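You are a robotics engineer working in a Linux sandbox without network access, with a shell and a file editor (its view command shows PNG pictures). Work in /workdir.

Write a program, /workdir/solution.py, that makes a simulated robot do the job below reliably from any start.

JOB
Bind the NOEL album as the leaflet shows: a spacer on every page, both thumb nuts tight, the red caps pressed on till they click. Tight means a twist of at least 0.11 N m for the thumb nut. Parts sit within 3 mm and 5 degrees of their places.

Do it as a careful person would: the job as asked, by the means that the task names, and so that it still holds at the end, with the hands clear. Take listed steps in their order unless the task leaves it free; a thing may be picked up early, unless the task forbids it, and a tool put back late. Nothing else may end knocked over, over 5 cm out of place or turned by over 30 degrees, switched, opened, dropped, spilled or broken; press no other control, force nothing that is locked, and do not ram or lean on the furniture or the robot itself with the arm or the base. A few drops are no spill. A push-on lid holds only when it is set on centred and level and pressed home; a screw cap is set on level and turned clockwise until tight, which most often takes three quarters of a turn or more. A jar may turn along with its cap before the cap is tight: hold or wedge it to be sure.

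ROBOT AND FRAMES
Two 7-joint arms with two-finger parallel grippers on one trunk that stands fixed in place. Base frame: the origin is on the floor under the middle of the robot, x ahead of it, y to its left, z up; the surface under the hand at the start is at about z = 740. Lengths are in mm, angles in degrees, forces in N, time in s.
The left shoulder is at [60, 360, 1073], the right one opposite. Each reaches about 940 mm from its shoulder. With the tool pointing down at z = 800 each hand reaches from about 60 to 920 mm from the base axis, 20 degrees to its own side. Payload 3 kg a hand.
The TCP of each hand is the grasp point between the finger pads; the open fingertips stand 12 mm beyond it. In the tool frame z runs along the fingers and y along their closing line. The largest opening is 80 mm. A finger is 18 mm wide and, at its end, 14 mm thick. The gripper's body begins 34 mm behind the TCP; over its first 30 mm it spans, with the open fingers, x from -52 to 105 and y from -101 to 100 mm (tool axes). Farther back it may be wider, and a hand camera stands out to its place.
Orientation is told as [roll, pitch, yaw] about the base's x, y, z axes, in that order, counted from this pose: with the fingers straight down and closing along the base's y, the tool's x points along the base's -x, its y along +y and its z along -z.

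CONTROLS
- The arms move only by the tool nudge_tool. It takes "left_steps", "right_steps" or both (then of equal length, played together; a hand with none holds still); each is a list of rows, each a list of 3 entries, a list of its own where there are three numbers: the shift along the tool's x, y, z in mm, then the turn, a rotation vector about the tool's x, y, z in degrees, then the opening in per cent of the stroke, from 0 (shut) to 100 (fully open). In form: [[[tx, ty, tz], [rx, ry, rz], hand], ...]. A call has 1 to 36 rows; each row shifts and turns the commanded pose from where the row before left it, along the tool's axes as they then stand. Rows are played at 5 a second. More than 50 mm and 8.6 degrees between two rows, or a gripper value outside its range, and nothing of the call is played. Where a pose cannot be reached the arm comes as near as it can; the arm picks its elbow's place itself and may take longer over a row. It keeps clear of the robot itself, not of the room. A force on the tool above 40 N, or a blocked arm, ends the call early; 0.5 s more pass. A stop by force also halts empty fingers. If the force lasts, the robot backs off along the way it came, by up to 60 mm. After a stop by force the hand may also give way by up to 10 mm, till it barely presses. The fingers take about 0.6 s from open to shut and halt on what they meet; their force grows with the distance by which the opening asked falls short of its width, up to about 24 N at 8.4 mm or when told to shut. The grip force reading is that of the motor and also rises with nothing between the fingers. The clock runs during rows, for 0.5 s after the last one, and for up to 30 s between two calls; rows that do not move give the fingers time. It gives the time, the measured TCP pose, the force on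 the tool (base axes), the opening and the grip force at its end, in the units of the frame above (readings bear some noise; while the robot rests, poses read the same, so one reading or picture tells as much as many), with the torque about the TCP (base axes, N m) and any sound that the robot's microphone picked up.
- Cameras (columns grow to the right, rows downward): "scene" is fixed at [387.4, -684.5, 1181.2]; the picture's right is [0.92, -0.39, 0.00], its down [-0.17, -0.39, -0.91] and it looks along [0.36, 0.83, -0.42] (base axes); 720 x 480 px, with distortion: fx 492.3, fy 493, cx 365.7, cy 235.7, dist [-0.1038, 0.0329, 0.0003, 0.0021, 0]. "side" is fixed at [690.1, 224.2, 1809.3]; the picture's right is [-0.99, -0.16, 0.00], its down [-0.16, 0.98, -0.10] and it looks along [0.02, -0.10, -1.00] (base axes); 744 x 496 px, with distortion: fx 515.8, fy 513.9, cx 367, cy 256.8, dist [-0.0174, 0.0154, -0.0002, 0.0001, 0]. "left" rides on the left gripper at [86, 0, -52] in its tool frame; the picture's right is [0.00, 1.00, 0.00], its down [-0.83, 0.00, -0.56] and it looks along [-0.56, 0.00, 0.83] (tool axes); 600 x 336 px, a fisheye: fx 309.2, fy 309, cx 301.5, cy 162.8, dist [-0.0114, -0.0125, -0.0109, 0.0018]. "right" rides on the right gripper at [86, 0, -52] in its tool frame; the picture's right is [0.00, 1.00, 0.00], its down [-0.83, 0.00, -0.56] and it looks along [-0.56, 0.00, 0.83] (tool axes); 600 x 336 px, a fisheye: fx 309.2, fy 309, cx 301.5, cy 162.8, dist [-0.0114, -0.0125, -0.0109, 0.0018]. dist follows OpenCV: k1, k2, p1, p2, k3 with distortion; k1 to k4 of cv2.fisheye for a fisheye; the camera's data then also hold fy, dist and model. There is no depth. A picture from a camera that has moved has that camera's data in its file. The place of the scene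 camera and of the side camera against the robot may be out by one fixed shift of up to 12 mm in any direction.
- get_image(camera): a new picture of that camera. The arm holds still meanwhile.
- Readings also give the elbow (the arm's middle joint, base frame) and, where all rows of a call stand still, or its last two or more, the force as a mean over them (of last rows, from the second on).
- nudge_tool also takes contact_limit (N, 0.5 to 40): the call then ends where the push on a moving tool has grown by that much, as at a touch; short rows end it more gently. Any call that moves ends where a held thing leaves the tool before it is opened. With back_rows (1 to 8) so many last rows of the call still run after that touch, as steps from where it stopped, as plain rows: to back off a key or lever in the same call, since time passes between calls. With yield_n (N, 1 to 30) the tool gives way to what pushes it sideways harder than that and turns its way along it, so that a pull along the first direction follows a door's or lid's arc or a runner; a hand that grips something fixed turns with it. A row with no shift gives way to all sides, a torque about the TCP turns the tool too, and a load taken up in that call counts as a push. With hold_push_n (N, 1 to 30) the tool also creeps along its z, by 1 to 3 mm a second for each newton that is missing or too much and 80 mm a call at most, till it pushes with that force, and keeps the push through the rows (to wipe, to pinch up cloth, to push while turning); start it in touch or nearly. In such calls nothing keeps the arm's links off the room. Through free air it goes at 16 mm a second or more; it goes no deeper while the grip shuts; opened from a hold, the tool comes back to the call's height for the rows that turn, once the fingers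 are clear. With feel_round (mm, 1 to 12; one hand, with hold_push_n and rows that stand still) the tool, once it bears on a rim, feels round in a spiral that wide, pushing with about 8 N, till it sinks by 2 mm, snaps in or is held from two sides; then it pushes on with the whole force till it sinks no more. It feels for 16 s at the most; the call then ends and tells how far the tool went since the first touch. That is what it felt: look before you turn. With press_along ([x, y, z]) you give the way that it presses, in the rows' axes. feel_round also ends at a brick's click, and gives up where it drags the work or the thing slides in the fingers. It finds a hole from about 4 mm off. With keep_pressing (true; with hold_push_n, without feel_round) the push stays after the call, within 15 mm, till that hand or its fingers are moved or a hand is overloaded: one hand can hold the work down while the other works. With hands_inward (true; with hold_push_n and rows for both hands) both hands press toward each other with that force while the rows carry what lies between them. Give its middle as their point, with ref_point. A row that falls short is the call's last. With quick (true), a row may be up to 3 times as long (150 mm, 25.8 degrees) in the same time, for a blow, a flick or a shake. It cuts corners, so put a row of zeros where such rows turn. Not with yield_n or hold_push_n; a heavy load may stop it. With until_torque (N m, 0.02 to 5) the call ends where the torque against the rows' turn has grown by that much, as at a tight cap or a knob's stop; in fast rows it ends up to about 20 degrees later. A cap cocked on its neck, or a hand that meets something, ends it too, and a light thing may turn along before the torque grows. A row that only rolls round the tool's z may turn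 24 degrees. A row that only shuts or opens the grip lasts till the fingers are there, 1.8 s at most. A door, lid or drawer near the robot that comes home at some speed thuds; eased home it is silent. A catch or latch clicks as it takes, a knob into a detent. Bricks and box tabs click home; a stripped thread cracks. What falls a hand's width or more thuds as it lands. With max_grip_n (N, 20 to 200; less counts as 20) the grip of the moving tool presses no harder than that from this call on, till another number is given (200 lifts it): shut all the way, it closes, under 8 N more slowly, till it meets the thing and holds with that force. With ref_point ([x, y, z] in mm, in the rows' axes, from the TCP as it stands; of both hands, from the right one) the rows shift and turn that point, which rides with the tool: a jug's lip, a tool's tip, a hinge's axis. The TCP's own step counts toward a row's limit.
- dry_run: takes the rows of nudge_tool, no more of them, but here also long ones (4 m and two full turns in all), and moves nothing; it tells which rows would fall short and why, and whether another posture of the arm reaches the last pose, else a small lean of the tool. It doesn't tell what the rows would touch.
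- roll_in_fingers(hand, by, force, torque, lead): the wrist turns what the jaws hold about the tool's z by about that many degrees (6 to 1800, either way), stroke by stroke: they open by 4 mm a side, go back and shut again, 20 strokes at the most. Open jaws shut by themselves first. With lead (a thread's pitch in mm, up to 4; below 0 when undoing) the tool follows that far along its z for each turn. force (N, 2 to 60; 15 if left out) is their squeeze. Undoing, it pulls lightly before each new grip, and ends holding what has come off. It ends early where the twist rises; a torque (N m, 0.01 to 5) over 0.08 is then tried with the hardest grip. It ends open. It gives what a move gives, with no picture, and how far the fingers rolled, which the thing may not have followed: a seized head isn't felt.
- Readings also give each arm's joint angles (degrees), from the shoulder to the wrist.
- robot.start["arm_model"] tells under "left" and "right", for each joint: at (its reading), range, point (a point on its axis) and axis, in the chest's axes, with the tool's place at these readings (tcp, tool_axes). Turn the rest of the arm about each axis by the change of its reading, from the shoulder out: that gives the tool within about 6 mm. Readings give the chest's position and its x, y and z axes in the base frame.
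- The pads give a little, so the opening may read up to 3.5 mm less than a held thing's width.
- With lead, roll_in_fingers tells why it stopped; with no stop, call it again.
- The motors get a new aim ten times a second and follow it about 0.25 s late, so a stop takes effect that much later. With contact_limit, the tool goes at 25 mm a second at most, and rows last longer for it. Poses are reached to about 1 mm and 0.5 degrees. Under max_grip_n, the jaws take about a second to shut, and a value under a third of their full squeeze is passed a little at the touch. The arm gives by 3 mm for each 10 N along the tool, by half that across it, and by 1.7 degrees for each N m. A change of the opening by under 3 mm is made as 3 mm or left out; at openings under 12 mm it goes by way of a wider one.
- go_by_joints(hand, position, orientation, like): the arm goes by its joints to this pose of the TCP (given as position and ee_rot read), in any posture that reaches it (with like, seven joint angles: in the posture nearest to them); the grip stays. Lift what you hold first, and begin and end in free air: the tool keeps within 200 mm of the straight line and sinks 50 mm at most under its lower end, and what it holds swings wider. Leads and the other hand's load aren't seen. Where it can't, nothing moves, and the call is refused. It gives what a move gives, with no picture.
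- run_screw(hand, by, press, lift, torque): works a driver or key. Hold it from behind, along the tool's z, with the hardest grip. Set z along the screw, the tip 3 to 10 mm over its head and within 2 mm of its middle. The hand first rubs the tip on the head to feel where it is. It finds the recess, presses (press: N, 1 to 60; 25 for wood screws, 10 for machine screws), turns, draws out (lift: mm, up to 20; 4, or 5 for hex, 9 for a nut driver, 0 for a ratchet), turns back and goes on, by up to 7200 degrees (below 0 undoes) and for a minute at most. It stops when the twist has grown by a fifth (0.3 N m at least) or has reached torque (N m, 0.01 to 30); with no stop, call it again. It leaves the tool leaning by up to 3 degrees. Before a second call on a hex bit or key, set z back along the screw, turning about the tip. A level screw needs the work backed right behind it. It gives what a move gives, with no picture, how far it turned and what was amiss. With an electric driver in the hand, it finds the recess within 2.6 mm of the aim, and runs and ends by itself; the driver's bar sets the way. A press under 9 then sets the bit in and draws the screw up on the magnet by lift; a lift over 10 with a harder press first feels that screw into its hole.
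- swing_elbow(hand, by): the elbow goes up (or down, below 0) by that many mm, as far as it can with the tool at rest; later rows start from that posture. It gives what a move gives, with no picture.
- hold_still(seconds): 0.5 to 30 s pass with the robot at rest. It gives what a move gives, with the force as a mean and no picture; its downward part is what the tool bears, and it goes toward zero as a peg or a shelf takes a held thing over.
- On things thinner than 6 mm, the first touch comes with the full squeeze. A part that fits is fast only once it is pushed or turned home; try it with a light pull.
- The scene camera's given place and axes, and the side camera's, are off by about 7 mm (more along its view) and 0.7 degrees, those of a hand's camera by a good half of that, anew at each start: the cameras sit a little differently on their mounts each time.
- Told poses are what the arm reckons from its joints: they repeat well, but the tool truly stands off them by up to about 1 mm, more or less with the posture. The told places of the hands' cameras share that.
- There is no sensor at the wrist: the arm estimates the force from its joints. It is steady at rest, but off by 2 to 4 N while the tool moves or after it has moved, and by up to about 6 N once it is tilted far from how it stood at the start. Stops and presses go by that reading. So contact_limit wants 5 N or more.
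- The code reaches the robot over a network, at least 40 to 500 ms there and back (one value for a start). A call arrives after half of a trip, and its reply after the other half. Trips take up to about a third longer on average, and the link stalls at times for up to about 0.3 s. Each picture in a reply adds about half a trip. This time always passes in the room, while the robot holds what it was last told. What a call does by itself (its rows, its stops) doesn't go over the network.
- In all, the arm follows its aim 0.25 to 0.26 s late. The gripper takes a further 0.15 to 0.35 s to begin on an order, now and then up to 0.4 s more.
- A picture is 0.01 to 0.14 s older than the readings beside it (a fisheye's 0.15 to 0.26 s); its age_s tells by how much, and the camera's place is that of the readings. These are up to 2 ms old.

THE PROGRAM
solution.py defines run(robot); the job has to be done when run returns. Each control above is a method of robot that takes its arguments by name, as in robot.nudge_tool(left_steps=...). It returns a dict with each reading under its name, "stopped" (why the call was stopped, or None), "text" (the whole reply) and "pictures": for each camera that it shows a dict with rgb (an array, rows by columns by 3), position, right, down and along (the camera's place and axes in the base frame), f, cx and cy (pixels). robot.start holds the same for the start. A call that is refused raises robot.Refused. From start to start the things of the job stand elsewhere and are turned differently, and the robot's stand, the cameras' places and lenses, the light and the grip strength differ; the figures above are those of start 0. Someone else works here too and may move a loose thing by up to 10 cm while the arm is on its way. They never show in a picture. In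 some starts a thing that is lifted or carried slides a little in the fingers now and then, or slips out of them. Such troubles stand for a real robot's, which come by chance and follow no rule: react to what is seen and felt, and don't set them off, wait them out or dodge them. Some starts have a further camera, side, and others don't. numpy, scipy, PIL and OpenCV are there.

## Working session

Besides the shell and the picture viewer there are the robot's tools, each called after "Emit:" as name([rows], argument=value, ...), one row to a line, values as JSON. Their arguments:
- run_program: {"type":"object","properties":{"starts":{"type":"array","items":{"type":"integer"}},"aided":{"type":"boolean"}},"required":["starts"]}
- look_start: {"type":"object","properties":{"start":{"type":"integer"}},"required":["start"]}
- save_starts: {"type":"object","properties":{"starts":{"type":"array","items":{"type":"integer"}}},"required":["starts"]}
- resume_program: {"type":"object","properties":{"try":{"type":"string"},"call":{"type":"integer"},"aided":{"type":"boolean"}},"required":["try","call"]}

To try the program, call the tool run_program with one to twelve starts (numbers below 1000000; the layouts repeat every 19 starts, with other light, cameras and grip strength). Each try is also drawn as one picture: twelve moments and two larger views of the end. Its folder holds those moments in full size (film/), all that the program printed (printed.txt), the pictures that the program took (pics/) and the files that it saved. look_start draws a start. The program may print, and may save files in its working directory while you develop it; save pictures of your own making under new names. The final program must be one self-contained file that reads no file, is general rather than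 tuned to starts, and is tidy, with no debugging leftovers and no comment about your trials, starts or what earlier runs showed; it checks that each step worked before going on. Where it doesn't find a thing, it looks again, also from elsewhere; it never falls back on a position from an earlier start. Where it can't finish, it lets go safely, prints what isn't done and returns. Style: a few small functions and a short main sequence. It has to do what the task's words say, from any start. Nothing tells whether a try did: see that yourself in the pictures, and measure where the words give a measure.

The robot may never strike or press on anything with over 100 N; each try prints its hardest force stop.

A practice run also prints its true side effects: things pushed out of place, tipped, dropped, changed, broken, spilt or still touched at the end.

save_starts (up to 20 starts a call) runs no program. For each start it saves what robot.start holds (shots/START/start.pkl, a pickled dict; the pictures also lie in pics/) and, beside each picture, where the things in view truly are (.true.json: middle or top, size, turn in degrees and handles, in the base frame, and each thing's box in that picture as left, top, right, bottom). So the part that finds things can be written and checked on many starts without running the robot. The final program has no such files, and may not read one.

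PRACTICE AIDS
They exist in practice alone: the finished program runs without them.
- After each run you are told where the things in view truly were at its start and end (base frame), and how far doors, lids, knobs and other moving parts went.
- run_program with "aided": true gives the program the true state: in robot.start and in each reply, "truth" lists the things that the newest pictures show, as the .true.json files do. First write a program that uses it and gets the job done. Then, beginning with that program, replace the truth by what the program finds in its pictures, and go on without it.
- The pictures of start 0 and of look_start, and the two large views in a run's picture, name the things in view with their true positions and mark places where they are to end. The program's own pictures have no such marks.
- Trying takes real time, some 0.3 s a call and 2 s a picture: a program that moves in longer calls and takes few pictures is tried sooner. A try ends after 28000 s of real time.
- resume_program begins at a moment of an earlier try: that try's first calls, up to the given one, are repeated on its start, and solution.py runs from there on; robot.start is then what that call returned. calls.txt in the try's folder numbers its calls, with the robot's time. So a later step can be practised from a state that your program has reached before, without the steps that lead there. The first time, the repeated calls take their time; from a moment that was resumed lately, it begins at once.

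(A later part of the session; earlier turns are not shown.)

```bash
cd /workdir; cat src/c_hand.py
```

```text
# ------------------------------------------------------------------ the hands

ARM, WRIST, OFFSET = 719.4, 207.0, 88.0  # shoulder to wrist; wrist to TCP along and across the tool
FINGER = 12.0                            # the fingertips stand this far beyond the TCP
CAMERA = (86.2, 0, -51.6)                # the camera's place on the tool


class Hand:
    """One arm with its gripper and its camera."""

    def __init__(self, robot, name):
        self.robot, self.name = robot, name
        self.side = 1 if name == "left" else -1
        self.shoulder = np.add(robot.start["chest position"], robot.start["arm_model"][name]["point"][0])
        self.mount, self.gains, self.rise, self.bias = np.eye(4), np.ones(3), 0.0, np.zeros(3)
        self.opening, self.parked, self.clicks = 80.0, False, 0
        self.read(robot.start)

    def read(self, reply):
        self.reply = reply
        pose = shift(*reply[self.name + "_position"])
        pose[:3, :3] = Rotation.from_euler("xyz", reply[self.name + "_ee_rot"], degrees=True).as_matrix()
        self.pose = shift(*self.bias + [0, 0, self.rise]) @ pose @ DOWN
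        self.width = reply[self.name + "_width"]
        self.force = np.array(reply[self.name + "_force"])
        self.clicks += any(sound in reply["text"] for sound in ("snap", "click"))
        return reply["stopped"]

    def look(self):
        """Take a picture, and bring the tool's reading into line with the camera's."""
        picture = self.robot.get_image(camera=self.name)["pictures"][self.name]
        camera = shift(*np.add(picture["position"], [0, 0, self.rise]))
        camera[:3, :3] = Rotation.from_matrix(np.c_[picture["right"], picture["down"], picture["along"]]).as_matrix()
        miss = camera[:3, 3] - carry(self.pose, CAMERA)
        self.bias, self.pose = self.bias + miss, shift(*miss) @ self.pose
        picture = {**picture, "rgb": np.minimum(picture["rgb"] * self.gains, 255).astype(np.uint8)}
        return View(picture, camera @ self.mount, self.pose, self.width)

    def heading(self, point):
        """The direction from the shoulder to a point."""
        return np.degrees(np.arctan2(point[1] - self.shoulder[1], point[0] - self.shoulder[0]))

    def twist(self, pose):
        """How far the last joint stands from the middle of its range, which is 164 either way."""
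        return wrap(lean_and_yaw(pose @ DOWN)[1] - self.heading(pose[:3, 3]) + 45 * self.side)

    def slack(self, pose):
        """By how much the arm is longer than this pose needs."""
        to_shoulder = self.shoulder + [0, 0, self.rise] - carry(pose, [0, 0, -WRIST])
        along = to_shoulder @ pose[:3, 2]
        return ARM - np.hypot(along, np.sqrt(to_shoulder @ to_shoulder - along ** 2) - OFFSET)

    def can(self, pose, leeway=0.0):
        return self.slack(pose) >= 6 - 2 * leeway and abs(self.twist(pose)) <= 156 + 4 * leeway

    def leaning(self, pose, pivot=None, most=12.0):
        """The pose, leant about the pivot toward the shoulder as far as the arm's length asks."""
        pivot = pose[:3, 3] if pivot is None else pivot
        axis = carry(spin(z=self.heading(pivot)), [0, -1, 0])
        for angle in np.arange(0, most + 0.1, 0.25):
            leant = about(pivot, spin(*axis * angle)) @ pose
            if self.slack(leant) >= 6:
                break
        return leant

    def path(self, start, goal, pace):
        """Poses on a straight line, turning the way that the wrist allows."""
        (lean0, yaw0), (lean1, _) = lean_and_yaw(start @ DOWN), lean_and_yaw(goal @ DOWN)
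        turn = (self.twist(goal) + self.heading(goal[:3, 3])) - (self.twist(start) + self.heading(start[:3, 3]))
        way = goal[:3, 3] - start[:3, 3]
        count = int(np.ceil(max(norm(way) / pace, np.hypot(turn, norm(lean1 - lean0)) / 7.5, 1e-6)))
        shares = np.arange(1, count + 1) / count
        if count > 2:
            shares = np.r_[0.4 / count, shares[:-1], 1 - 0.4 / count, 1]
        return [shift(*start[:3, 3] + s * way) @ spin(*lean0 + s * (lean1 - lean0)) @ spin(z=yaw0 + s * turn) @ DOWN
                for s in shares]

    def play(self, poses, **options):
        """Run through the poses. Gives the reason if that ended early."""
        poses = [self.pose] + list(poses)
        sixes = [six_of(inv(a) @ b).round(3).tolist() for a, b in zip(poses, poses[1:])]
        rows = [[six[:3], six[3:], self.opening / 0.8] for six in sixes]
        for i in range(0, len(rows), 36):
            if self.read(self.robot.nudge_tool(**{self.name + "_steps": rows[i:i + 36]}, **options)):
                break
        return self.reply["stopped"]

    def move(self, *goals, pace=40.0, rest=0):
        poses = [self.pose]
        for goal in goals:
            poses += self.path(poses[-1], goal, pace)
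        if self.play(poses[1:] + poses[-1:] * rest):
            raise Trouble(self.reply["stopped"])
        if norm(self.pose[:3, 3] - poses[-1][:3, 3]) > 8:
            raise Trouble(f"the {self.name} hand fell short of its goal")

    def feel(self, goal, limit=8.0, pace=4.0, rest=2):
        """Move slowly toward the goal. Tells whether something was touched on the way."""
        poses = self.path(self.pose, goal, pace)
        return bool(self.play(poses + poses[-1:] * rest, contact_limit=limit))

    def lift(self, height, pace=12.0):
        self.move(shift(z=height) @ self.pose, pace=pace, rest=2)

    def travel(self, goal, height):
        """Go to the goal by way of a height, and come to rest there."""
        way = [shift(z=height - pose[2, 3]) @ pose for pose in (self.pose, goal) if pose[2, 3] < height - 1]
        self.move(*way, goal, rest=2)

    def settle(self, point, target, within=0.4):
        """Shift until a point that rides with the tool stands at the target, or something is in the way."""
        before = np.inf
        for _ in range(4):
            miss = target - carry(self.pose, point)
            if (norm(miss[:2]) < within and abs(miss[2]) < 2 * within) or norm(miss) > max(1.2, 0.8 * before):
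                break
            self.move(shift(*miss) @ self.pose, rest=1)
            before = norm(miss)

    def grip(self, opening):
        self.opening = float(np.clip(opening, 0, 80))
        self.play([self.pose])

    def holds(self, width):
        return -4 < self.width - width < 2

    def bearing(self, depth):
        """The shift with which the tool bears straight down; under load the arm also gives outward."""
        return shift(*depth * carry(spin(z=self.heading(self.pose[:3, 3])), [-0.5, 0, -1]))

    def push(self, force):
        """Press straight down until something clicks or the force is reached, and ease off. Tells whether it clicked."""
        start, clicks, asked = self.pose[:3, 3], self.clicks, np.zeros(3)
        for _ in range(18):
            change = shift(*(start - self.pose[:3, 3]) * [0.5, 0.5, 0]) @ self.bearing(2)
            asked += change[:3, 3]
            if self.play([change @ self.pose] * 3):
                raise Trouble(self.reply["stopped"])
            if self.clicks > clicks or self.force[2] > force:
                break
        strain = asked + (start - self.pose[:3, 3]) * [0, 0, 1]
        self.play([shift(*-share * strain) @ self.pose for share in (0.25, 0.5, 0.75, 1, 1)])
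        return self.clicks > clicks

    def screw(self, axis, angle, **options):
        """Turn clockwise down a thread, bearing lightly on it. Tells whether the turn ended early."""
        self.play([self.bearing(1.1) @ self.pose] * 3)
        return self.play([axis @ shift(z=-LEAD * a / 360) @ spin(z=-a) @ inv(axis) @ self.pose
                          for a in np.arange(7.5, angle + 1, 7.5)], **options)

    def park(self):
        if not self.parked:
            self.travel(frame((560, 420 * self.side, 900), -30 * self.side) @ DOWN, 850)
        self.parked = True


@functools.cache
def underside(width, opening):
    """Points of the hand that face the table, for the fingers' sweep from an opening to a width."""
    def patch(xs, ys, z, spacing):
        return list(itertools.product(*[np.linspace(*r, int(np.ptp(r) / spacing) + 2) for r in (xs, ys)], [z]))

    points = patch((-9, 9), (width / 2, opening / 2 + 14), FINGER, 3) + patch((-13, 13), (width / 2 + 7, opening / 2 + 29), -8, 5)
    points += patch((-30, 30), (0, 100), -34, 7) + patch((-52, -30), (0, 40), -41, 7)
    points += patch((30, 93), (0, 30), -45, 7) + patch((110, 110), (0, 30), -69, 7)
    return np.vstack([points, np.multiply(points, [1, -1, 1])])


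def find_board(views):
    """The middle of the board, which is bluer and darker than the table round it, turned along its length."""
    votes = weights = 0
    for view in views:
        image, valid, points = view.plan(frame((750, 0, BOARD_TOP)), (400, 800), 4)
        merit = 2 * blueness(image) - np.log(image.mean(2) + 8)
        merit = np.clip((merit - np.percentile(merit[valid], 30)) / np.ptp(np.percentile(merit[valid], [30, 90])), 0, 1)
        weight = valid / norm(points - view.camera[:3, 3], axis=2) ** 2
        votes, weights = votes + weight * (merit - 0.4), weights + weight
    best = []
    for yaw in range(-135, -44, 3):
        inner, whole, outer = (cv2.fillConvexPoly(np.zeros((261, 261), np.float32), cv2.boxPoints(
            ((130, 130), np.add(BOARD_SIZE[::-1], rim) / 4, -yaw)).round().astype(np.int32), 1) for rim in (-60, 0, 60))
        kernel = 2 * whole - inner - outer + 0.2 * whole
        score = cv2.filter2D((votes / (weights + 1e-12)).astype(np.float32), -1, kernel, borderType=cv2.BORDER_CONSTANT)
        best.append((score.max(), tuple(points.reshape(-1, 3)[score.argmax()]), yaw))
    return frame(*max(best)[1:])


def calibrate(hand, spot):
    """Find the camera's true seat on the hand, and the board's height, from the grid around spot."""
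    sightings, lattice, guess = [], spot, np.zeros(12)

    def misses(x):
        return np.concatenate([(view.project(carry(lattice @ step(x[6:]), nodes), view.camera @ step(x[:6])) - pixels).ravel()
                               for view, nodes, pixels in sightings] + [x * [0.1, 0.1, 0.1, 1, 1, 1, 0, 0, 0.02, 3, 3, 0]])

    for turn, pitch in ((0, 0), (45, 25), (90, 0), (135, -10), (170, 25)):
        goal = frame(spot[:3, 3] + [0, 0, 85], hand.heading(spot[:3, 3]) - hand.side * turn) @ spin(y=pitch) @ DOWN
        hand.travel(goal, 830)
        if not sightings:
            hand.gains = hand.gains * colour_gains(hand.look(), spot)
        told = hand.look()
        view = View(told.lens, told.camera @ step(guess[:6]), told.tool, hand.width)
        points = crossings(view, lattice @ step(guess[6:]))
        if len(points) < 8:
            continue
        if not sightings:
            lattice = first_lattice(view, points, lattice)
        pixels = view.project(points)
        local = carry(inv(lattice @ step(guess[6:])), view.onto(pixels, (lattice @ step(guess[6:]))[2, 3]))
        phase = np.angle(np.exp(2j * np.pi * local / GRID).mean(0)) * GRID / (2 * np.pi)
        sightings.append((told, np.round((local - phase) / GRID) * GRID * [1, 1, 0], pixels))
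        result = optimize.least_squares(misses, guess, loss="cauchy", f_scale=0.7)
        guess = result.x
    if len(sightings) < 4 or np.median(np.abs(result.fun)) > 0.6:
        raise Trouble(f"the {hand.name} camera could not be calibrated")
    hand.mount = hand.mount @ step(guess[:6])
    hand.rise += BOARD_TOP - (lattice @ step(guess[6:]))[2, 3]
    hand.read(hand.reply)
    return yaw_of(lattice @ step(guess[6:]))


def first_lattice(view, points, rough):
    """The grid's height, direction and one of its crossings, from the steps between crossings."""
    steps = (points[:, None] - points)[..., :2].reshape(-1, 2)
    steps = steps[np.abs(norm(steps, axis=1) / GRID - 1) < 0.22]
    if len(steps) < 8:
        raise Trouble("the board's grid is not in view")
    eye = view.camera[:3, 3]
    points = eye + (points - eye) * GRID / np.median(norm(steps, axis=1))
    yaw = yaw_of(rough) + np.median(wrap(4 * (np.degrees(np.arctan2(steps[:, 1], steps[:, 0])) - yaw_of(rough)))) / 4
    pose = frame(points.mean(0), yaw)
    phase = np.angle(np.exp(2j * np.pi * carry(inv(pose), points) / GRID).mean(0))
    return pose @ shift(*phase[:2] * GRID / (2 * np.pi))
```

```bash
cd /workdir; cat src/f_job.py
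```

```text
# ------------------------------------------------------------------ the job

class Job:
    def __init__(self, robot):
        self.robot = robot
        self.hands = [Hand(robot, "left"), Hand(robot, "right")]
        self.hand = self.binder = self.bench = self.load = self.held = None
        self.level = 0.0

    @property
    def girth(self):
        """How wide the load is between the fingers."""
        return span(self.load, inv(self.held))

    def use(self, hand):
        """Let one hand work, with the other out of its way."""
        for other in self.hands:
            if other is not hand:
                other.park()
        self.hand, hand.parked = hand, False
        return hand

    def go(self, goal):
        """Travel to a tool pose, just high enough to clear everything on the way."""
        hand, points = self.hand, underside(0, 80)
        if isinstance(self.load, Flat):
            points = np.vstack([points, carry(self.held, outline(self.load.ends, self.load.half, 0.1, -self.load.thick)[:, :3])])
        ground, need = self.bench.ground([self.load], 9), BOARD_TOP + 24 + FINGER
        for pose in hand.path(hand.pose, goal, 12):
            there = carry(pose, points)
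            need = max(need, pose[2, 3] + (ground(there) - there[:, 2]).max() + 10)
        hand.travel(goal, need)

    def touch(self, tool, above):
        """Lower the shut fingers from above toward a pose until they meet something. Gives how far over the pose that is."""
        self.hand.opening = 0
        self.go(shift(z=above) @ tool)
        self.hand.feel(shift(z=-5) @ tool, 5, pace=2)
        return (self.hand.pose - tool)[2, 3]

    def look_from(self, pose, opening):
        """Take a picture from a tool pose, or from as much higher as the open fingers need."""
        self.hand.opening = opening
        self.go(shift(z=max(0, 4 - gap(self.bench.ground(), pose, opening - SPARE))) @ pose)
        return self.hand.look()

    # ---- finding things

    def overview(self, hand, along, across=-20):
        """A picture of the board from above."""
        spot = carry(self.bench.board.pose, [along, across, 255])
        self.use(hand).travel(frame(spot, 180) @ spin(y=25) @ DOWN, 900)
        return hand.look()

    def survey(self):
        """Calibrate both cameras and find all parts."""
        bench = self.bench = Bench(find_board([hand.look() for hand in self.hands]))
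        views = []
        for hand in self.hands[::-1]:
            yaw = calibrate(self.use(hand), bench.board.pose @ shift(-150 * hand.side, -35))
            bench.board.pose = frame(bench.board.pose[:3, 3], yaw)
            views += [self.overview(hand, -along * hand.side) for along in (340, 110)]
        doubt = (9, 9, 0.2, 0.05, 0.05, 0.3)
        rough, _ = fit(views[1], edges_of(bench.board), frame(find_board(views)[:3, 3], yaw), (21, 21, 0, 0, 0, 0), doubt)
        bench.move_board(refine(views, edges_of(bench.board), rough, doubt)[0])
        bench.find_flats(views, bench.flats, [yaw % 180])
        bench.note_rests()
        for part in bench.flats:
            self.locate(part)
        self.find_posts()
        for knob in bench.knobs:
            self.find_knob(knob, views, 0.6, [])

    def follow_board(self):
        """The board is loose: see where it has slid to."""
        board = self.bench.board
        view = self.overview(self.hand, -300 * self.hand.side)
        pose, agreed = fit(view, edges_of(board), board.pose, (15, 15, 0, 0, 0, 2), (9, 9, 0.2, 0.05, 0.05, 1))
        if agreed > 0.5:
            self.bench.move_board(pose)

    def nearest(self, point):
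        """The hands, the one that reaches a point more easily first."""
        return sorted(self.hands, key=lambda hand: -hand.slack(shift(*point) @ DOWN))

    def close_up(self, part, point):
        """A picture from close by of a point where a part may be."""
        hand = self.use(self.nearest(point)[0])
        return self.look_from(vantage(hand, self.bench.ground([part]), point, 56, hand.heading(point) - 20 * hand.side), 60)

    def find_knob(self, knob, views, least, barren):
        """Look closely where pictures from above suggest a nut or cap. Places without it are noted as barren."""
        for likelihood, point in self.bench.knob_spots(views, knob)[:8]:
            if knob.pose is None and likelihood > least and all(norm(point - other) > 10 for other in barren):
                knob.pose = measure_knob(self.close_up(knob, point), knob, frame(point), self.bench)
                barren.append(point)

    def find_flat(self, part, views):
        """Look closely where pictures from above show a flat part."""
        self.bench.find_flats(views, [part])
        if part.pose is not None and part is not self.bench.back:
            above = min(views, key=lambda view: norm(view.eye(part.pose @ shift(part.middle))))
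            part.pose = measure_flat(self.close_up(part, part.centre), part, part.pose, self.bench, [above])

    def locate(self, part, near=None):
        """Search for a part whose place is not known: first near a point, then all over."""
        bench, barren = self.bench, []
        rounds = [(0.56, (300, 80, -80, -300), -20), (0.48, (400, 220, 20, -160, -340), -90), (0.3, (360, 130, -130, -340), 30)]
        if near is not None:
            along = np.clip(carry(inv(bench.board.pose), near)[0], -380, 380)
            rounds.insert(0, (0.6, (along - 35, along + 35), -40))
        for least, alongs, across in rounds:
            if part.pose is not None:
                return
            views = []
            for along in alongs:
                side = np.sign(carry(bench.board.pose, [along, 0, 0])[1] + 120 * self.hand.side)
                views.append(self.overview(self.hands[int(side < 0)], along, across))
            if isinstance(part, Flat):
                self.find_flat(part, views)
            else:
                self.find_knob(part, views, least, barren)
        if part.pose is None:
            raise Trouble(f"the {part.name} was not found")

    def find_posts(self):
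        """Measure the back cover from close by; the hand that reaches its posts best will bind."""
        back = self.bench.back
        ends = [back.pose, back.pose @ shift(2 * back.middle) @ spin(z=180)]
        for end in sorted(ends, key=lambda pose: -pose[:3, 0] @ self.bench.board.pose[:3, 0]):
            goal = end @ shift(50, 0, 65) @ DOWN
            self.binder = self.use(max(self.hands, key=lambda hand: hand.slack(goal)))
            self.binder.travel(self.binder.leaning(goal), 840)
            view = self.binder.look()
            pose, agreed = fit(view, edges_of(back), end, (15, 6, 0, 0, 0, 1.5), (5, 5, 2, 0.3, 0.3, 2))
            if min(agreed, refine([view], lambda eye: post_edges(eye, 2), pose, [0.3] * 6)[1]) > 0.4:
                back.pose = levelled(pose)
                return
        raise Trouble("the posts were not found")

    def inspect(self, part, grip):
        """Look at a loose part from just above a grip. Tells whether it lies about as was thought."""
        hand, before, ground = self.hand, part.pose, self.bench.ground([part])
        if isinstance(part, Knob) and part.tilt == 90:
            view = self.look_from(vantage(hand, ground, part.centre, 38, yaw_of(before @ spin(y=-90))), 45)
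        else:
            view = self.look_from(hand.leaning(shift(z=30) @ before @ grip), span(part, grip) + SPARE if isinstance(part, Flat) else 45)
        part.pose = (measure_flat if isinstance(part, Flat) else measure_knob)(view, part, before, self.bench)
        if part.pose is None:
            self.locate(part, before[:3, 3])
            return False
        if part is self.bench.cover:
            part.pattern = tints(view, part, part.pose)
        change = six_of(inv(before) @ part.pose)
        return norm(change[:3]) < 7 and norm(change[3:]) < 8 and serves(hand, ground, part, part.pose, grip, 1)

    # ---- moving things

    def pick(self, part, grip):
        hand, bench, goal, width = self.hand, self.bench, part.pose @ grip, span(part, grip)
        hand.opening = width + SPARE
        if norm(six_of(inv(hand.pose) @ goal)[3:]) > 20:
            self.go(shift(z=30) @ goal)
        hand.move(shift(z=15) @ goal, pace=15, rest=1)
        bare = isinstance(part, Flat) and gap(lambda points: BOARD_TOP, goal, width) < 2.2
        touched = hand.feel(shift(z=-3) @ goal, 5, pace=2) if bare else hand.feel(goal)
        if not touched:
            hand.settle([0, 0, 0], goal[:3, 3], 0.7)
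        if hand.pose[2, 3] > goal[2, 3] + 1.5:
            bench.note_bump(hand.pose, hand.width)
            raise Trouble(f"the fingers met something beside the {part.name}")
        if touched:
            hand.lift(0.5)
        hand.grip(0)
        if not hand.holds(width):
            raise Trouble(f"the fingers missed the {part.name}")
        self.load, self.held, part.fallen, bench.bumps = part, inv(hand.pose) @ part.pose, False, []
        if isinstance(part, Knob):
            self.check_load(hand.look())
        hand.lift(22)
        if isinstance(part, Flat):
            self.check_load(hand.look())

    def check_load(self, view, play=3):
        """Measure how the part sits in the fingers."""
        hand, part = self.hand, self.load
        if not hand.holds(self.girth):
            raise Trouble(f"the {part.name} is not in the fingers")
        pose, agreed = measure_held(view, part, self.held, play)
        if agreed < 0.4:
            raise Trouble(f"the {part.name} sits badly in the fingers")
        self.held = inv(hand.pose) @ pose

    def release(self, rise=30):
        self.hand.grip(self.girth + SPARE - 2)
        self.load = None
        self.hand.lift(rise)

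    def put(self, pose, stand):
        """Set the load down in a pose, from which it comes to stand in another."""
        hand = self.hand
        self.go(hand.leaning(shift(z=14) @ pose @ inv(self.held)))
        with contextlib.suppress(Trouble):
            self.check_load(hand.look())
        hand.feel(shift(z=0.4) @ hand.leaning(pose @ inv(self.held)), 6)
        self.load.pose = stand
        self.release()

    def relay(self, part, finals):
        """Bring a part to a better place, if there is a way to. It stays if it is not where it was thought."""
        plan = relay_plan(self.bench, self.nearest(part.centre), self.binder, part, finals)
        if plan:
            hand, grip, release, stand = plan
            self.use(hand)
            if self.inspect(part, grip):
                self.pick(part, grip)
                self.put(release, stand)
        return plan is not None

    def drag(self, part):
        """Slide a flat part that cannot be gripped where it lies into the open, if there is a way to."""
        plan = drag_plan(self.bench, self.nearest(part.centre), part) if isinstance(part, Flat) else None
        if plan:
            hand, tool, way = plan
            self.use(hand)
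            self.touch(tool, 12)
            hand.play(hand.path(hand.pose, shift(*way) @ hand.pose, 1.5 if tilt_of(part.pose) > 8 else 3), hold_push_n=7)
            hand.lift(25)
            part.pose, part.fallen = None, True
            self.follow_board()
            self.locate(part, tool[:3, 3] + way)
        return plan is not None

    def make_room(self, part):
        """Move the nut or cap that is most in the way of a part, or else the part itself."""
        bench = self.bench
        busy = bench.busy([])
        knobs = [knob for knob in bench.known(bench.flats + bench.rests + bench.bound)
                 if busy(knob.centre) or norm(knob.centre - part.centre) < 45]
        knobs.sort(key=lambda knob: norm(knob.centre - part.centre))
        if bench.bumps:
            bench.bumps = []
        elif not (any(self.relay(knob, []) for knob in knobs) or self.drag(part)):
            part.pose = None
            raise Trouble(f"there is no way to take the {part.name}")

    def fetch(self, part, seat):
        """Get a part into the binding hand, held so that it can go to its seat."""
        finals = final_grips(self.binder, part, seat)
        for _ in range(10):
            self.locate(part)
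            if isinstance(part, Flat) and part.middle == 0 and part.pose[:3, 0] @ seat[:3, 0] < 0:
                part.pose = part.pose @ spin(z=180)
            grip = first_serving(self.binder, self.bench.ground([part]), part, part.pose, finals)
            if grip is not None:
                self.use(self.binder)
                if self.inspect(part, grip):
                    return self.pick(part, grip)
            elif not self.relay(part, finals):
                self.make_room(part)
        raise Trouble(f"the {part.name} could not be fetched")

    # ---- mishaps

    def let_go(self):
        """Put back what the hand still holds and get it clear. Gives the part that it has lost, if any."""
        hand, part = self.hand, self.load
        if part and hand.holds(self.girth):
            hand.grip(0)
        if part and hand.holds(self.girth):
            return self.put(part.pose, part.pose)
        if part:
            self.load, part.pose, part.fallen = None, None, True
        hand.grip(max(hand.opening, hand.width + 10))
        hand.lift(30)
        return part

    def recover(self):
        spot = self.hand.pose[:3, 3]
        lost = self.let_go()
        self.follow_board()
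        if lost:
            self.locate(lost, spot)

    def attempt(self, action, *args):
        """Carry out a step, again if it goes wrong. Tells whether it was done."""
        for tries in range(10):
            try:
                if tries:
                    self.recover()
                action(*args)
                return True
            except (Trouble, self.robot.Refused) as trouble:
                print("Mishap:", trouble)
        return False

    def stand_clear(self):
        with contextlib.suppress(Trouble, self.robot.Refused):
            self.let_go()
            self.hand.park()

    # ---- binding

    def aim(self, pose, lowest):
        """The tool pose that holds the load in a pose, leant enough to go on down to the lowest one."""
        tool = self.hand.leaning(lowest @ inv(self.held), lowest[:3, 3])
        return self.hand.leaning(shift(*pose[:3, 3] - lowest[:3, 3]) @ tool, pose[:3, 3])

    def follow_album(self, view, base):
        """The album has play in its jig: see where the posts or the front cover now are."""
        bench = self.bench
        view = view.without((part.pose, part.extent) for part in bench.bound if part in [bench.label, *bench.knobs])
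        if self.load:
            view.hide(self.hand.pose @ self.held, *self.load.extent)
        for reach in (5, 14):
            if base is bench.cover:
                pose, agreed = trace(view, base, base.pose, reach + 1)
            else:
                posts = functools.partial(post_edges, bottom=self.level + 1)
                pose, agreed = fit(view, posts, base.pose, (reach, reach, 0, 0, 0, 0), (4, 4, 0.7, 0.05, 0.05, 0.4))
            if agreed > 0.35:
                return bench.move_album(levelled(pose) @ inv(base.pose))
        raise Trouble("the album is not where it was")

    def hover(self, base, seat, over, aside):
        """Sight the load and the pins from aside, then hold it just over them. The poses are in the base's frame."""
        hand = self.hand
        self.go(self.aim(base.pose @ shift(*aside) @ over, base.pose @ seat))
        view = hand.look()
        self.check_load(view)
        self.follow_album(view, base)
        goal = self.aim(base.pose @ shift(z=2.5) @ over, base.pose @ seat)
        hand.move(goal, pace=12, rest=2)
        hand.settle(self.held[:3, 3], (goal @ self.held)[:3, 3])

    def thread(self, part, base, seat, tips, aside):
        """Lower a flat part over two pins of the base. The seat and the pins' tips are in the base's frame."""
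        hand, over = self.hand, shift(z=tips + part.thick - seat[2, 3]) @ seat
        for nudge in ((0, 0), (0, 0), (0.9, 0), (-0.9, 0), (0, 0.9), (0, -0.9)):
            self.hover(base, seat, shift(*nudge) @ over, aside)
            hand.feel(shift(z=-6.5) @ hand.pose, 6, pace=2)
            self.check_load(hand.look(), play=0)
            if (inv(base.pose @ over) @ hand.pose @ self.held)[2, 3] < -2.2:
                break
            hand.lift(10)
        else:
            raise Trouble(f"the {part.name} did not go onto its pins")
        self.lower(part, base.pose @ shift(*nudge) @ seat)
        if base is self.bench.back:  # drawn taut on both posts, it cannot turn along with the first nut
            hand.move(shift(*1.4 * PLAY * base.pose[:3, 0]) @ hand.pose, rest=2)
        self.release(35)
        self.check_seat(part)

    def lower(self, part, seat):
        """Slide the flat part in the fingers down its pins, from a little aside if it catches."""
        hand, goal = self.hand, self.aim(seat, seat)
        goal = shift(z=max(0.6, 1.0 - gap(self.bench.ground([part], 0.5), goal, self.girth))) @ goal
        for aside in ((0, 0), (0.8, 0), (-0.8, 0), (0, 0.8), (0, -0.8)):
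            if hand.pose[2, 3] < goal[2, 3] + 1.5:
                break
            if any(aside):
                hand.move(shift(*(goal - hand.pose)[:2, 3] + aside, 2) @ hand.pose)
            hand.feel(shift(*aside) @ goal, 10, pace=5, rest=0)
        part.pose = seat

    def check_seat(self, part):
        """See that a flat part has come down into its seat, or else press it down and feel. Then it is part of the album."""
        hand, bench = self.hand, self.bench
        pose, agreed = measure_seated(hand.look(), part)
        if agreed < 0.35 or pose[2, 3] > part.pose[2, 3] + 3:
            height = self.touch(fingertips(hand, bench.ground(), part.pose[:3, 3]), POST + 8 - self.level)
            hand.lift(40)
            if not -0.6 * part.thick < height < 2.5:
                part.pose, part.fallen = pose, True
                raise Trouble(f"the {part.name} does not lie in its seat")
        elif part is bench.cover:
            part.pose = levelled(pose)
        bench.bound.append(part)

    def stack(self, part):
        """Put a page, a spacer or the front cover on the posts."""
        back, seat = self.bench.back, shift(z=self.level + part.thick)
        self.fetch(part, back.pose @ seat)
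        self.thread(part, back, seat, POST, (24, 0, 6))
        self.level += part.thick

    def label(self):
        """Put the label on the front cover's brads."""
        label, cover = self.bench.label, self.bench.cover
        seat = shift(np.mean(BRADS), 0, label.thick)
        self.fetch(label, cover.pose @ seat)
        self.thread(label, cover, seat, BRAD, (30, 0, 25))

    def set_on(self, knob, seat, tip):
        """Bring the nut or cap in the fingers down until it touches its pin. The seat is in the front cover's frame."""
        hand, held = self.hand, self.held
        away = -22 * (seat @ inv(held))[:2, 0]
        self.hover(self.bench.cover, seat, shift(z=tip - seat[2, 3]) @ seat, (*away, 12))
        self.check_load(hand.look())
        if (self.held - held)[0, 3] > 0.9:  # to the camera, sliding down looks like a shift along the tool's x
            raise Trouble(f"the {knob.name} slid in the fingers")
        hand.feel(shift(z=-8) @ hand.pose, 5, pace=1.5)
        if (inv(self.bench.cover.pose) @ hand.pose @ self.held)[2, 3] > tip + 1.5:
            raise Trouble(f"the {knob.name} did not go onto its pin")

    def leave(self, knob):
        """Let go of a nut or cap that is now part of the album."""
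        knob.pose, self.load = levelled(self.hand.pose @ self.held), None
        self.bench.bound.append(knob)
        self.hand.grip(knob.width + SPARE - 2)

    def unbind(self, knob):
        self.bench.bound.remove(knob)
        knob.fallen, knob.fast = True, False
        raise Trouble(f"the {knob.name} is not on its pin")

    def gauge(self, knob, spot, views=()):
        """Measure a nut or cap on the pin at a spot of the front cover. Gives how high it stands over its seat."""
        bench, hand = self.bench, self.use(self.binder)
        if norm((hand.pose - knob.pose)[:3, 3]) > 50:
            hand.opening = 30
            self.go(hand.leaning(bench.cover.pose @ frame(spot) @ shift(z=45) @ DOWN))
        for _ in range(2):
            views = [*views, hand.look()]
            self.follow_album(views[-1], bench.cover)
            seat = bench.cover.pose @ frame(spot)
            pose = measure_pinned(views, knob, seat)
            if pose is not None or knob.fast:
                knob.pose = knob.pose if pose is None else pose
                return knob.pose[2, 3] - seat[2, 3]
            hand.lift(20)
        self.unbind(knob)

    def start_nut(self, nut, spot):
        """Set a thumb nut on the post at a spot of the front cover and give it its first turn."""
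        hand, cover = self.binder, self.bench.cover
        axis = screwing_axis(hand, cover.pose @ frame(spot))
        self.fetch(nut, axis)
        angle, start = longest_stroke(hand, axis, inv(self.held))
        seat = inv(cover.pose) @ start
        self.set_on(nut, seat, STUD)
        hand.screw(cover.pose @ seat, angle)
        self.leave(nut)

    def regrip(self, nut, spot):
        """Take a nut that is on its post anew. Gives its height, its axis and the angle that the hand can turn."""
        hand, cover = self.binder, self.bench.cover
        axis = screwing_axis(hand, cover.pose @ frame(spot))
        grips = [knob_grip(4 - pitch / 7, pitch) for pitch in (0, -4, -8, -12, -16)]
        angle, start, grip = max(((*longest_stroke(hand, axis, grip), grip) for grip in grips), key=lambda plan: plan[0])
        behind = hand.look()
        hand.move(shift(*(nut.pose - start)[:3, 3]) @ start @ grip, pace=10, rest=2)
        height = self.gauge(nut, spot, [behind])
        start = shift(*(nut.pose - start)[:3, 3] - [0, 0, min(height, 0)]) @ start
        hand.settle([0, 0, 0], (start @ grip)[:3, 3])
        hand.grip(0)
        if not hand.holds(nut.width):
            self.unbind(nut)
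        nut.fast |= height < 3.6
        return height, start, angle

    def screw(self, nut, spot):
        """Screw a thumb nut down until two more turns hardly lower it, and the hand feels a twist well over the one asked."""
        hand, turned, heights = self.binder, 0, {}
        if nut not in self.bench.bound:
            self.start_nut(nut, spot)
        else:
            self.gauge(nut, spot)
        while turned < 5500:
            heights[turned], axis, angle = self.regrip(nut, spot)
            earlier = [height for then, height in heights.items() if then <= turned - 700]
            down = heights[turned] < 1.6 and earlier and earlier[-1] < heights[turned] + 0.7
            stalled = hand.screw(axis, angle, **({"until_torque": 0.16} if down else {}))
            hand.grip(nut.width + SPARE - 2)
            if down and stalled:
                hand.lift(30)
                return self.follow_board()
            turned += max(angle, 60)
        raise Trouble("the thumb nut does not get tight")

    def press(self, cap, spot):
        """Press a cap onto the brad at a spot of the front cover until it clicks."""
        hand, cover = self.binder, self.bench.cover
        seats = [frame(spot, yaw) for yaw in range(0, 360, 10)]
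        if cap not in self.bench.bound:
            self.fetch(cap, cover.pose @ frame(spot))
            seat = easiest_seat(hand, self.bench.ground([cap]), cap.width, [cover.pose @ seat for seat in seats], inv(self.held))
            self.set_on(cap, inv(cover.pose) @ seat, BRAD)
            cap.fast = hand.push(28)
            if not cap.fast and (inv(cover.pose) @ hand.pose @ self.held)[2, 3] > BRAD - 0.3:
                raise Trouble("the cap did not go onto its brad")
            self.leave(cap)
            hand.lift(20)
        for taps in range(4):
            if self.gauge(cap, spot) < (1.8 if cap.fast else 0.9) and (cap.fast or taps > 1):
                return
            self.tap(cap)
        raise Trouble("the cap does not click home")

    def tap(self, cap):
        """Press on the top of a cap with the fingers shut."""
        hand = self.use(self.binder)
        self.touch(fingertips(hand, self.bench.ground(), carry(cap.pose, [0, 0, cap.height])), 5)
        cap.fast |= hand.push(30)
        hand.lift(12)
        hand.grip(30)


def run(robot):
    job = Job(robot)
    surveyed, bench = job.attempt(job.survey), job.bench
    spacers = sorted(bench.spacers, key=lambda spacer: -job.binder.side * spacer.centre[1]) if surveyed else bench.spacers
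    steps = [(part, job.stack, part) for part in [*itertools.chain(*zip(bench.pages, spacers)), bench.cover]]
    steps += [(nut, job.screw, nut, (-PLAY, y, 0)) for nut, y in zip(bench.nuts, (-PITCH, PITCH))]
    steps += [(bench.label, job.label)]
    steps += [(cap, job.press, cap, (x, 0, bench.label.thick)) for cap, x in zip(bench.caps, BRADS)]
    while surveyed and steps and job.attempt(*steps[0][1:]):
        steps.pop(0)
    job.stand_clear()
    print("Not done: " + ", ".join(part.name for part, *_ in steps) if steps else "The album is bound.")
```

```bash
cd /workdir; cat src/e_plan.py src/d_measure.py
```

```text
# ------------------------------------------------------------------ choosing grips and places

SPARE = 12.0  # the fingers open this much wider than a part before they take it


def gap(ground, tool, width):
    """How far a hand that is about to grip something of a width stands above the things under it."""
    points = carry(tool, underside(width, width + SPARE))
    return (points[:, 2] - ground(points)).min()


def in_sight(ground, tool, point):
    """Whether nothing stands between the camera on a tool and a point."""
    ray = np.linspace(point, carry(tool, CAMERA), 40)
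    return (ray[:, 2] > ground(ray)).all()


def vantage(hand, ground, point, height, yaw):
    """A tool pose over a point from which the camera sees it, with about that yaw if that can be."""
    poses = [frame(point + [0, 0, height], yaw + turn) @ DOWN for turn in (0, 25, -25, 180, 60, -60, 120, -120)]
    return hand.leaning(max(poses, key=lambda pose: (abs(hand.twist(pose)) <= 156, in_sight(ground, pose, point + [0, 0, 5]))), most=25)


def span(part, grip):
    """How wide a part is between the fingers of a grip."""
    return float(np.ptp(part.extent[np.abs(grip[:3, 1]).argmax()]))


def handiest(grips):
    return [grip for _, grip in sorted(grips, key=lambda g: g[0])]


def flat_grips(part, final, rolls=(0, 1.5, -1.5, 3, -3, 4.5, -4.5), pitches=(0, 5, -5)):
    """Tool poses in a flat part's frame, handiest first. A final grip keeps the holes in view."""
    if final:
        best, spots = (46, range(22, 53, 6)) if part.ends[1] > 50 else (0, [0])
    else:
        best, spots = part.middle, range(part.ends[0] + 12, part.ends[1] - 11, 6)
    grips = []
    for flip, roll, pitch in itertools.product((0,) if final else (0, 180), rolls, pitches):
        tool = spin(roll, pitch) @ spin(z=flip) @ shift(z=FINGER) @ DOWN
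        for x, lap in itertools.product(spots, (2.5, 1, -0.8, 1.3 - part.thick)):
            sink = part.thick + lap + part.half * abs(np.sin(np.radians(roll)))
            cost = abs(x - best) / 15 + abs(roll) + abs(pitch) / 4 + (2.5 - lap) ** 2 / 2 + flip / 1000
            grips.append((cost, shift(x, 0, -sink) @ tool))
    return handiest(grips)


def knob_grip(tips, pitch, aside=0.0):
    """A tool pose in the frame of an upright nut or cap, with the fingertips at a height."""
    return shift(z=tips) @ spin(y=pitch) @ shift(aside, 0, FINGER) @ DOWN


def upright_grips(highest, pitches, asides=(0,), yaws=range(0, 360, 15)):
    """Tool poses in the frame of an upright nut or cap, with the fingertips up to a height, handiest first."""
    return handiest((abs(pitch) / 5 + abs(aside) + (tips - 2.5) ** 2 / 2, spin(z=yaw) @ knob_grip(tips, pitch, aside))
                    for yaw, pitch, aside, tips in itertools.product(yaws, pitches, asides, (2.5, 3.5, 4.5, 5.5, 7)) if tips <= highest)


def any_grips(hand, part):
    """The grips with which a hand may move a part from where it lies, handiest first."""
    if isinstance(part, Flat):
        plumb = -np.degrees(np.arcsin(part.pose[2, 1]))
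        grips, across = flat_grips(part, False), replace(part, ends=(-part.half, part.half), half=part.ends[1])
        if part.middle == 0:
            grips += [spin(z=90) @ grip for grip in flat_grips(across, False, pitches=(0, 5, -5, 15, -15))]
        return grips + flat_grips(part, False, [roll for roll in plumb + np.arange(-3, 4) if 5 < abs(roll) < 17])
    tipping = [shift(z=part.height / 2) @ spin(y=lean - part.tilt) @ spin(z=flip) @ shift(z=FINGER - depth) @ DOWN
               for lean, depth, flip in itertools.product((38, 32, 25) if part.tilt else (), (2.5, 1, 0), (0, 180))]
    pitches, asides = (0, 5, -5, 12, -12, 20, -20), (0, 3, -3, 5.5, -5.5)
    if part.tilt == 90:
        plain = [grip for skew in (0, 18, -18) for grip in upright_grips(part.radius - 1, pitches, asides, range(skew, 360 + skew, 90))]
    else:
        plain = upright_grips(part.height - 4.5, pitches, asides)
    plain = [inv(part.posed((0, 0, 0), 0, part.tilt)) @ grip for grip in plain]
    above = shift(*part.centre) @ DOWN
    lean = inv(part.pose) @ hand.leaning(above, most=25) @ inv(above) @ part.pose
    return tipping + plain + [lean @ grip for grip in plain if tilt_of(lean) > 0]


def final_grips(hand, part, seat):
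    """The grips with which a hand can bring a part to its seat, handiest first.

    At the end of the arm's reach, a flat part may have to lean a little, and a nut or cap is gripped aslant."""
    if isinstance(part, Knob):
        shares = {pitch: np.mean([hand.can(seat @ spin(z=yaw) @ knob_grip(3, pitch)) for yaw in range(0, 360, 5)])
                  for pitch in (0, -4, 4, -8, 8, -12, -16)}
        return upright_grips(part.height - 5, [pitch for pitch, share in shares.items() if share >= 0.7 * max(shares.values())])
    grips = flat_grips(part, True)
    leans = [tilt_of(inv(seat @ grip) @ hand.leaning(seat @ grip, seat[:3, 3], 6)) for grip in grips]
    return handiest((lean, grip) for lean, grip in zip(np.round(leans), grips) if lean < 6)


def serves(hand, ground, part, pose, grip, leeway=0.0):
    """Whether a hand can make a grip on a part in a pose, and see the part."""
    tool = pose @ grip
    return (hand.can(tool, leeway) and gap(ground, tool, span(part, grip)) >= 0.6 - leeway
            and in_sight(ground, tool, carry(tool, [0, 0, FINGER - 5 - leeway])))


def first_serving(hand, ground, part, pose, grips):
    """The first of some final grips with which a hand can take a part from a pose, if there is one."""
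    if tilt_of(pose) < 45:
        return next((grip for grip in grips if serves(hand, ground, part, pose, grip)), None)


def flat_stands(bench, part):
    """Poses in which a flat part lies firmly on the row of spacers and their rests, or else on the board.

    With each come the poses in which it may be let go: flat, or with one edge raised if it is held aslant."""
    ground = bench.ground([part], 0)
    taken = zone(bench.known([part] + bench.row + [spacer for spacer in bench.spacers if spacer not in bench.bound]), 5)
    local = np.array(list(itertools.product(np.arange(*part.ends, 2.0), np.arange(-part.half, part.half + 1, 2.0), [0])))
    level = frame((0, 0, 0), yaw_of(bench.back.pose))
    spots = [rest.centre + level[:3, 0] * along for along in sorted(range(-30, 30, 5), key=abs) for rest in bench.row]
    for spot in spots + bench.free_spots(part):
        pose = shift(*spot[:2]) @ level @ shift(-part.middle)
        points = carry(pose, local)
        heights = ground(points)
        bearing = local[heights > heights.max() - 1.5] - [part.middle, 0, 0]
        margin = [min(20, np.ptp(part.ends) / 15), 6] if part.photo is None else [20, 6]
        if (bearing[:, :2].min(0) <= np.negative(margin)).all() and (bearing[:, :2].max(0) >= margin).all() and not taken(points).any():
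            pose = shift(z=heights.max() + part.thick) @ pose
            yield pose, [pose @ shift(z=part.half * abs(np.sin(np.radians(roll)))) @ spin(roll) for roll in (0, 5, -5, 10, -10, 15, -15)]


def knob_stands(bench, knob):
    """Free places for a nut or cap: how it will stand there, and the poses in which it may be let go.

    One that lies or stands on its head is let go leaning, so that it tips over by a quarter turn in all, or else as it is."""
    tilt, spots = knob.tilt, bench.free_spots(knob)
    yaws = yaw_of(knob.pose @ spin(y=-tilt)) + np.array(sorted(range(-180, 180, 15), key=abs))
    for spot in spots[:60 if tilt else None]:
        yield knob.posed(spot, yaws[0], max(0, tilt - 90)), [knob.posed(spot, yaw, max(0, tilt - 62)) for yaw in yaws]
    for spot in spots if tilt else []:
        if norm((spot - knob.centre)[:2]) > 30:
            yield knob.posed(spot, yaws[0], tilt), [knob.posed(spot, yaw, tilt) for yaw in yaws]


def relay_plan(bench, hands, binder, part, finals):
    """A hand, its grip, the pose to let go in and the pose that the part then takes.

    There the binding hand can take the part with one of the final grips; with none given, any free place will do."""
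    ground, holders = bench.ground([part]), []
    if isinstance(part, Knob) and part.tilt == 180:
        part.pose = easiest_seat(hands[0], ground, part.width, [part.pose @ spin(z=yaw) for yaw in range(0, 360, 15)], any_grips(hands[0], part)[0])
    for hand in hands:
        grips = (grip for grip in any_grips(hand, part) if serves(hand, ground, part, part.pose, grip))
        holders += [(hand, grip) for grip in itertools.islice(grips, 40)]
    stands = (flat_stands if isinstance(part, Flat) else knob_stands)(bench, part)
    for stand, releases in itertools.islice(stands, 250 if holders else 0):
        reaching = [(hand, grip) for hand, grip in holders if hand.slack(shift(*stand[:3, 3]) @ DOWN) > -30]
        if reaching and (not finals or first_serving(binder, ground, part, stand, finals) is not None):
            for (hand, grip), release in itertools.product(reaching, releases):
                if serves(hand, ground, part, release, grip):
                    return hand, grip, release, stand
    return None


def drag_plan(bench, hands, part):
    """A hand, the pose in which its shut fingers bear on a flat part, and a free way to slide it.

    The way ends where the part can be gripped, or else at least where it lies on the bare board."""
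    ground, bare, wide = (bench.ground([part], margin) for margin in (1.5, 0, 6))
    edges = outline(np.add(part.ends, (1.5, -1.5)), part.half - 1.5, 0.1, -part.thick)
    rim, outward = carry(part.pose, edges[:, :3]), np.cross(edges[:, 3:], [0, 0, 1]) @ part.pose[:3, :3].T
    spots = [carry(part.pose, [part.middle, share * part.half, 3 * bool(part.photo)]) for share in (0, 0.3, -0.3)]
    tools = [(hand, fingertips(hand, ground, spot)) for hand in hands for spot in spots]
    grips, second_best = flat_grips(part, False, (0, 3, -3), [0]), None
    for length, heading in itertools.product((14, 22, 30, 38, 46, 54, 66, 80, 100, 125, 150), range(0, 360, 15)):
        way = carry(spin(z=yaw_of(bench.board.pose) + heading), [length, 0, 0])
        stages, front = np.arange(0, 1.05, 4 / length)[:, None, None] * way, rim[outward @ way > 0.2 * length]
        if (bare(front + stages) > np.maximum(front[:, 2] + 1, bare(front))).any() or bench.inside(rim + way).min() < 0:
            continue
        for hand, tool in tools:
            points = carry(tool, underside(0, 0)) + stages
            if hand.can(tool) and hand.can(shift(*way) @ tool, 1) and (points[..., 2] > ground(points) + 0.5).all():
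                stand = bench.resting(part, shift(*way) @ part.pose)
                if tilt_of(stand) < 5 and first_serving(hand, ground, part, stand, grips) is not None:
                    return hand, tool, way
                if not second_best and (wide(rim + way) == BOARD_TOP).all() and (wide(rim) != BOARD_TOP).any():
                    second_best = hand, tool, way
                break
    return second_best


def easiest_seat(hand, ground, width, seats, grip):
    """Of seats that differ only in their turn, the one that leaves the hand most room."""
    def ease(seat):
        tool = seat @ grip
        return min(hand.slack(tool), 9) - abs(hand.twist(tool)) / 100 - 50 * (abs(hand.twist(tool)) > 150) + 5 * min(gap(ground, tool, width), 0)
    return max(seats, key=ease)


def fingertips(hand, ground, point):
    """The handiest pose of the shut fingers with their tips at a point."""
    tips = shift(z=FINGER) @ DOWN
    return hand.leaning(easiest_seat(hand, ground, 0, [frame(point, yaw) for yaw in range(0, 360, 10)], tips) @ tips, point)


def screwing_axis(hand, seat):
    """The seat of a nut, leant as little toward a distant shoulder as the nut's play allows."""
    tool = seat @ shift(z=15) @ DOWN
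    return hand.leaning(tool, seat[:3, 3], 1.5) @ inv(tool) @ seat


def longest_stroke(hand, axis, grip):
    """The longest clockwise stroke that a hand can make with a grip on a nut: its angle and the nut's pose at its start."""
    def fine(yaw):
        tool = axis @ spin(z=-yaw) @ grip
        return hand.can(tool, 1) and abs(hand.twist(tool)) < 150

    yaws = max((list(yaws) for good, yaws in itertools.groupby(np.arange(0, 720, 7.5), fine) if good), key=len, default=[0])
    return min(270, yaws[-1] - yaws[0]), axis @ spin(z=-yaws[0])


# ------------------------------------------------------------------ close looks

def measure_flat(view, part, rough, bench, others=()):
    """The pose of a loose flat part in a close picture, or None if it is not about where the rough pose has it.

    Other pictures of it help to tell how it is tilted."""
    def sunk(pose):
        rim = carry(pose, outline(part.ends, part.half, 0.1, -part.thick)[:, :3])
        return (np.where(bench.inside(rim) > 0, BOARD_TOP, TABLE_TOP) - rim[:, 2]).max(initial=0)

    model, doubt = edges_of(part), (5, 5, 4, 5, 3, 3)
    results = [fit(view, model, rough, (6, 6, 0, 0, 0, 3), (5, 5, 2, 0.5, 0.5, 3))]
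    if results[0][1] < 0.62 or others:
        ends = [rough, rough @ shift(2 * part.middle) @ spin(z=180)] if part.middle else [rough]
        guesses = [end @ shift(z=z) @ spin(roll) for end in ends for z in (-6, 0, 6) for roll in (-8, 0, 8)]
        results += [fit(view, model, guess, (6, 6, 0, 0, 0, 3), doubt) for guess in guesses + [bench.resting(part, results[0][0])]]
    if others:
        results = [refine([view, *others], model, pose, doubt) for pose, _ in results]
    pose, agreed = max(results, key=lambda result: result[1] - sunk(result[0]) / 80)
    return shift(z=sunk(pose)) @ pose if agreed > 0.5 else None


def hole_doubt(view, knob, pose):
    """How far the end that faces the camera disagrees with the pose: only the mouth has a dark hole."""
    eye = view.eye(pose)
    image, _, _ = view.plan(pose @ shift(z=knob.height * (eye[2] > 0)), (5, 5), 0.25)
    radius = norm(np.indices(image.shape[:2]) - 20, axis=0) / 4
    grey = image.sum(2)
    dark = np.clip((0.9 - np.percentile(grey[radius < 2.5], 20) / np.median(grey[radius > 3.8])) / 0.35, 0, 1)
    return abs(dark - (eye[2] < 0)) * min(1.0, 2 * abs(eye[2]) / norm(eye))


def colour_doubt(view, knob, pose):
    body = np.vstack([ring((0, 0), knob.radius / 2, z * knob.height, 12)[:, :3] for z in (0.1, 0.3, 0.5, 0.7)])
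    return knob.discord(view.sample(view.rgb, view.project(carry(pose, body))[None])[0])


def measure_knob(view, knob, rough, bench):
    """The pose of a nut or cap in a close picture, or None if it is not about where the rough pose has it."""
    model, centre, results = edges_of(knob), carry(rough, [0, 0, knob.height / 2]), []
    was = 90 * round(tilt_of(rough) / 90)
    ground, floors = bench.ground(bench.knobs, 0), bench.floors(centre)
    for tilt, turns in ((0, [0]), (180, [0]), (90, range(0, 360, 20))):
        reach, doubt = ((0, 12, 12, 0, 0, 0), (0.7, 8, 8, 10, 0.1, 0.1)) if tilt == 90 else ((12, 12, 0, 0, 0, 0), (8, 8, 0.7, 0.1, 0.1, 0.1))
        for floor, turn in itertools.product(floors, turns):
            pose, agreed = fit(view, model, knob.posed((*centre[:2], floor), yaw_of(rough @ spin(y=-was)) + turn, tilt), reach, doubt)
            if abs(ground(ring(carry(pose, [0, 0, knob.height / 2]), 3, 0, 12)).max() - floor) < 2:
                flaws = 0.3 * hole_doubt(view, knob, pose) + 1.5 * colour_doubt(view, knob, pose) + 0.09 * (tilt == 90 != was)
                results.append((agreed - flaws, pose))
        if any(score > 0.6 for score, _ in results):
            break
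    score, pose = max(results, key=lambda result: result[0], default=(0, None))
    return pose if score > 0.44 else None


def measure_held(view, part, held, play):
    """The pose of a part in the fingers. A flat one may have swivelled in them, and shifted by some play."""
    if isinstance(part, Knob):
        return fit(view, edges_of(part), view.tool @ held, (2, 2, 0, 0, 0, 0), (2, 2, 0.02, 0.1, 0.1, 0.1))
    pivot = shift(inv(held)[0, 3])
    model = lambda eye: edges_of(part)(carry(pivot, eye)) - np.r_[pivot[:3, 3], 0, 0, 0]
    pose, agreed = fit(view, model, view.tool @ held @ pivot, (play, play / 2, 1.5, 0, 6, 0),
                       np.add((play, play / 5, 1.5, 1, 4, play / 3), 0.03))
    return pose @ inv(pivot), agreed


def measure_pinned(views, knob, seat):
    """Where a nut or cap stands on its pin, from the lines of sight to its top; None if it is not there."""
    top, sighted = np.array([0, 0, 0.85 * knob.height]), False
    weights, total = np.diag([1.0, 1.0, 0.0]), np.zeros(3)
    for view in views:
        pose, agreed = fit(view, edges_of(knob), seat @ shift(z=2.5), (1.5, 1.5, 3, 0, 0, 0), (1.5, 1.5, 2, 0.1, 0.1, 0.1))
        if agreed - colour_doubt(view, knob, pose) > 0.42:
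            point = carry(inv(seat) @ pose, top)
            ray = (point - view.eye(seat)) / norm(point - view.eye(seat))
            across = 25 * (np.eye(3) - np.outer(ray, ray))
            weights, total, sighted = weights + across, total + across @ point, True
    return seat @ shift(*np.linalg.solve(weights, total) - top) if sighted else None


def measure_seated(view, part):
    """The pose of a flat part that should lie in its seat, but may hang higher on the pins."""
    if part.pattern is not None:
        return trace(view, part, part.pose @ shift(z=2), 6, 5)
    return fit(view, edges_of(part), part.pose @ shift(z=7), (1, 1, 10, 0, 0, 0), (0.1, 0.1, 3, 0.5, 2, 0.7))
```

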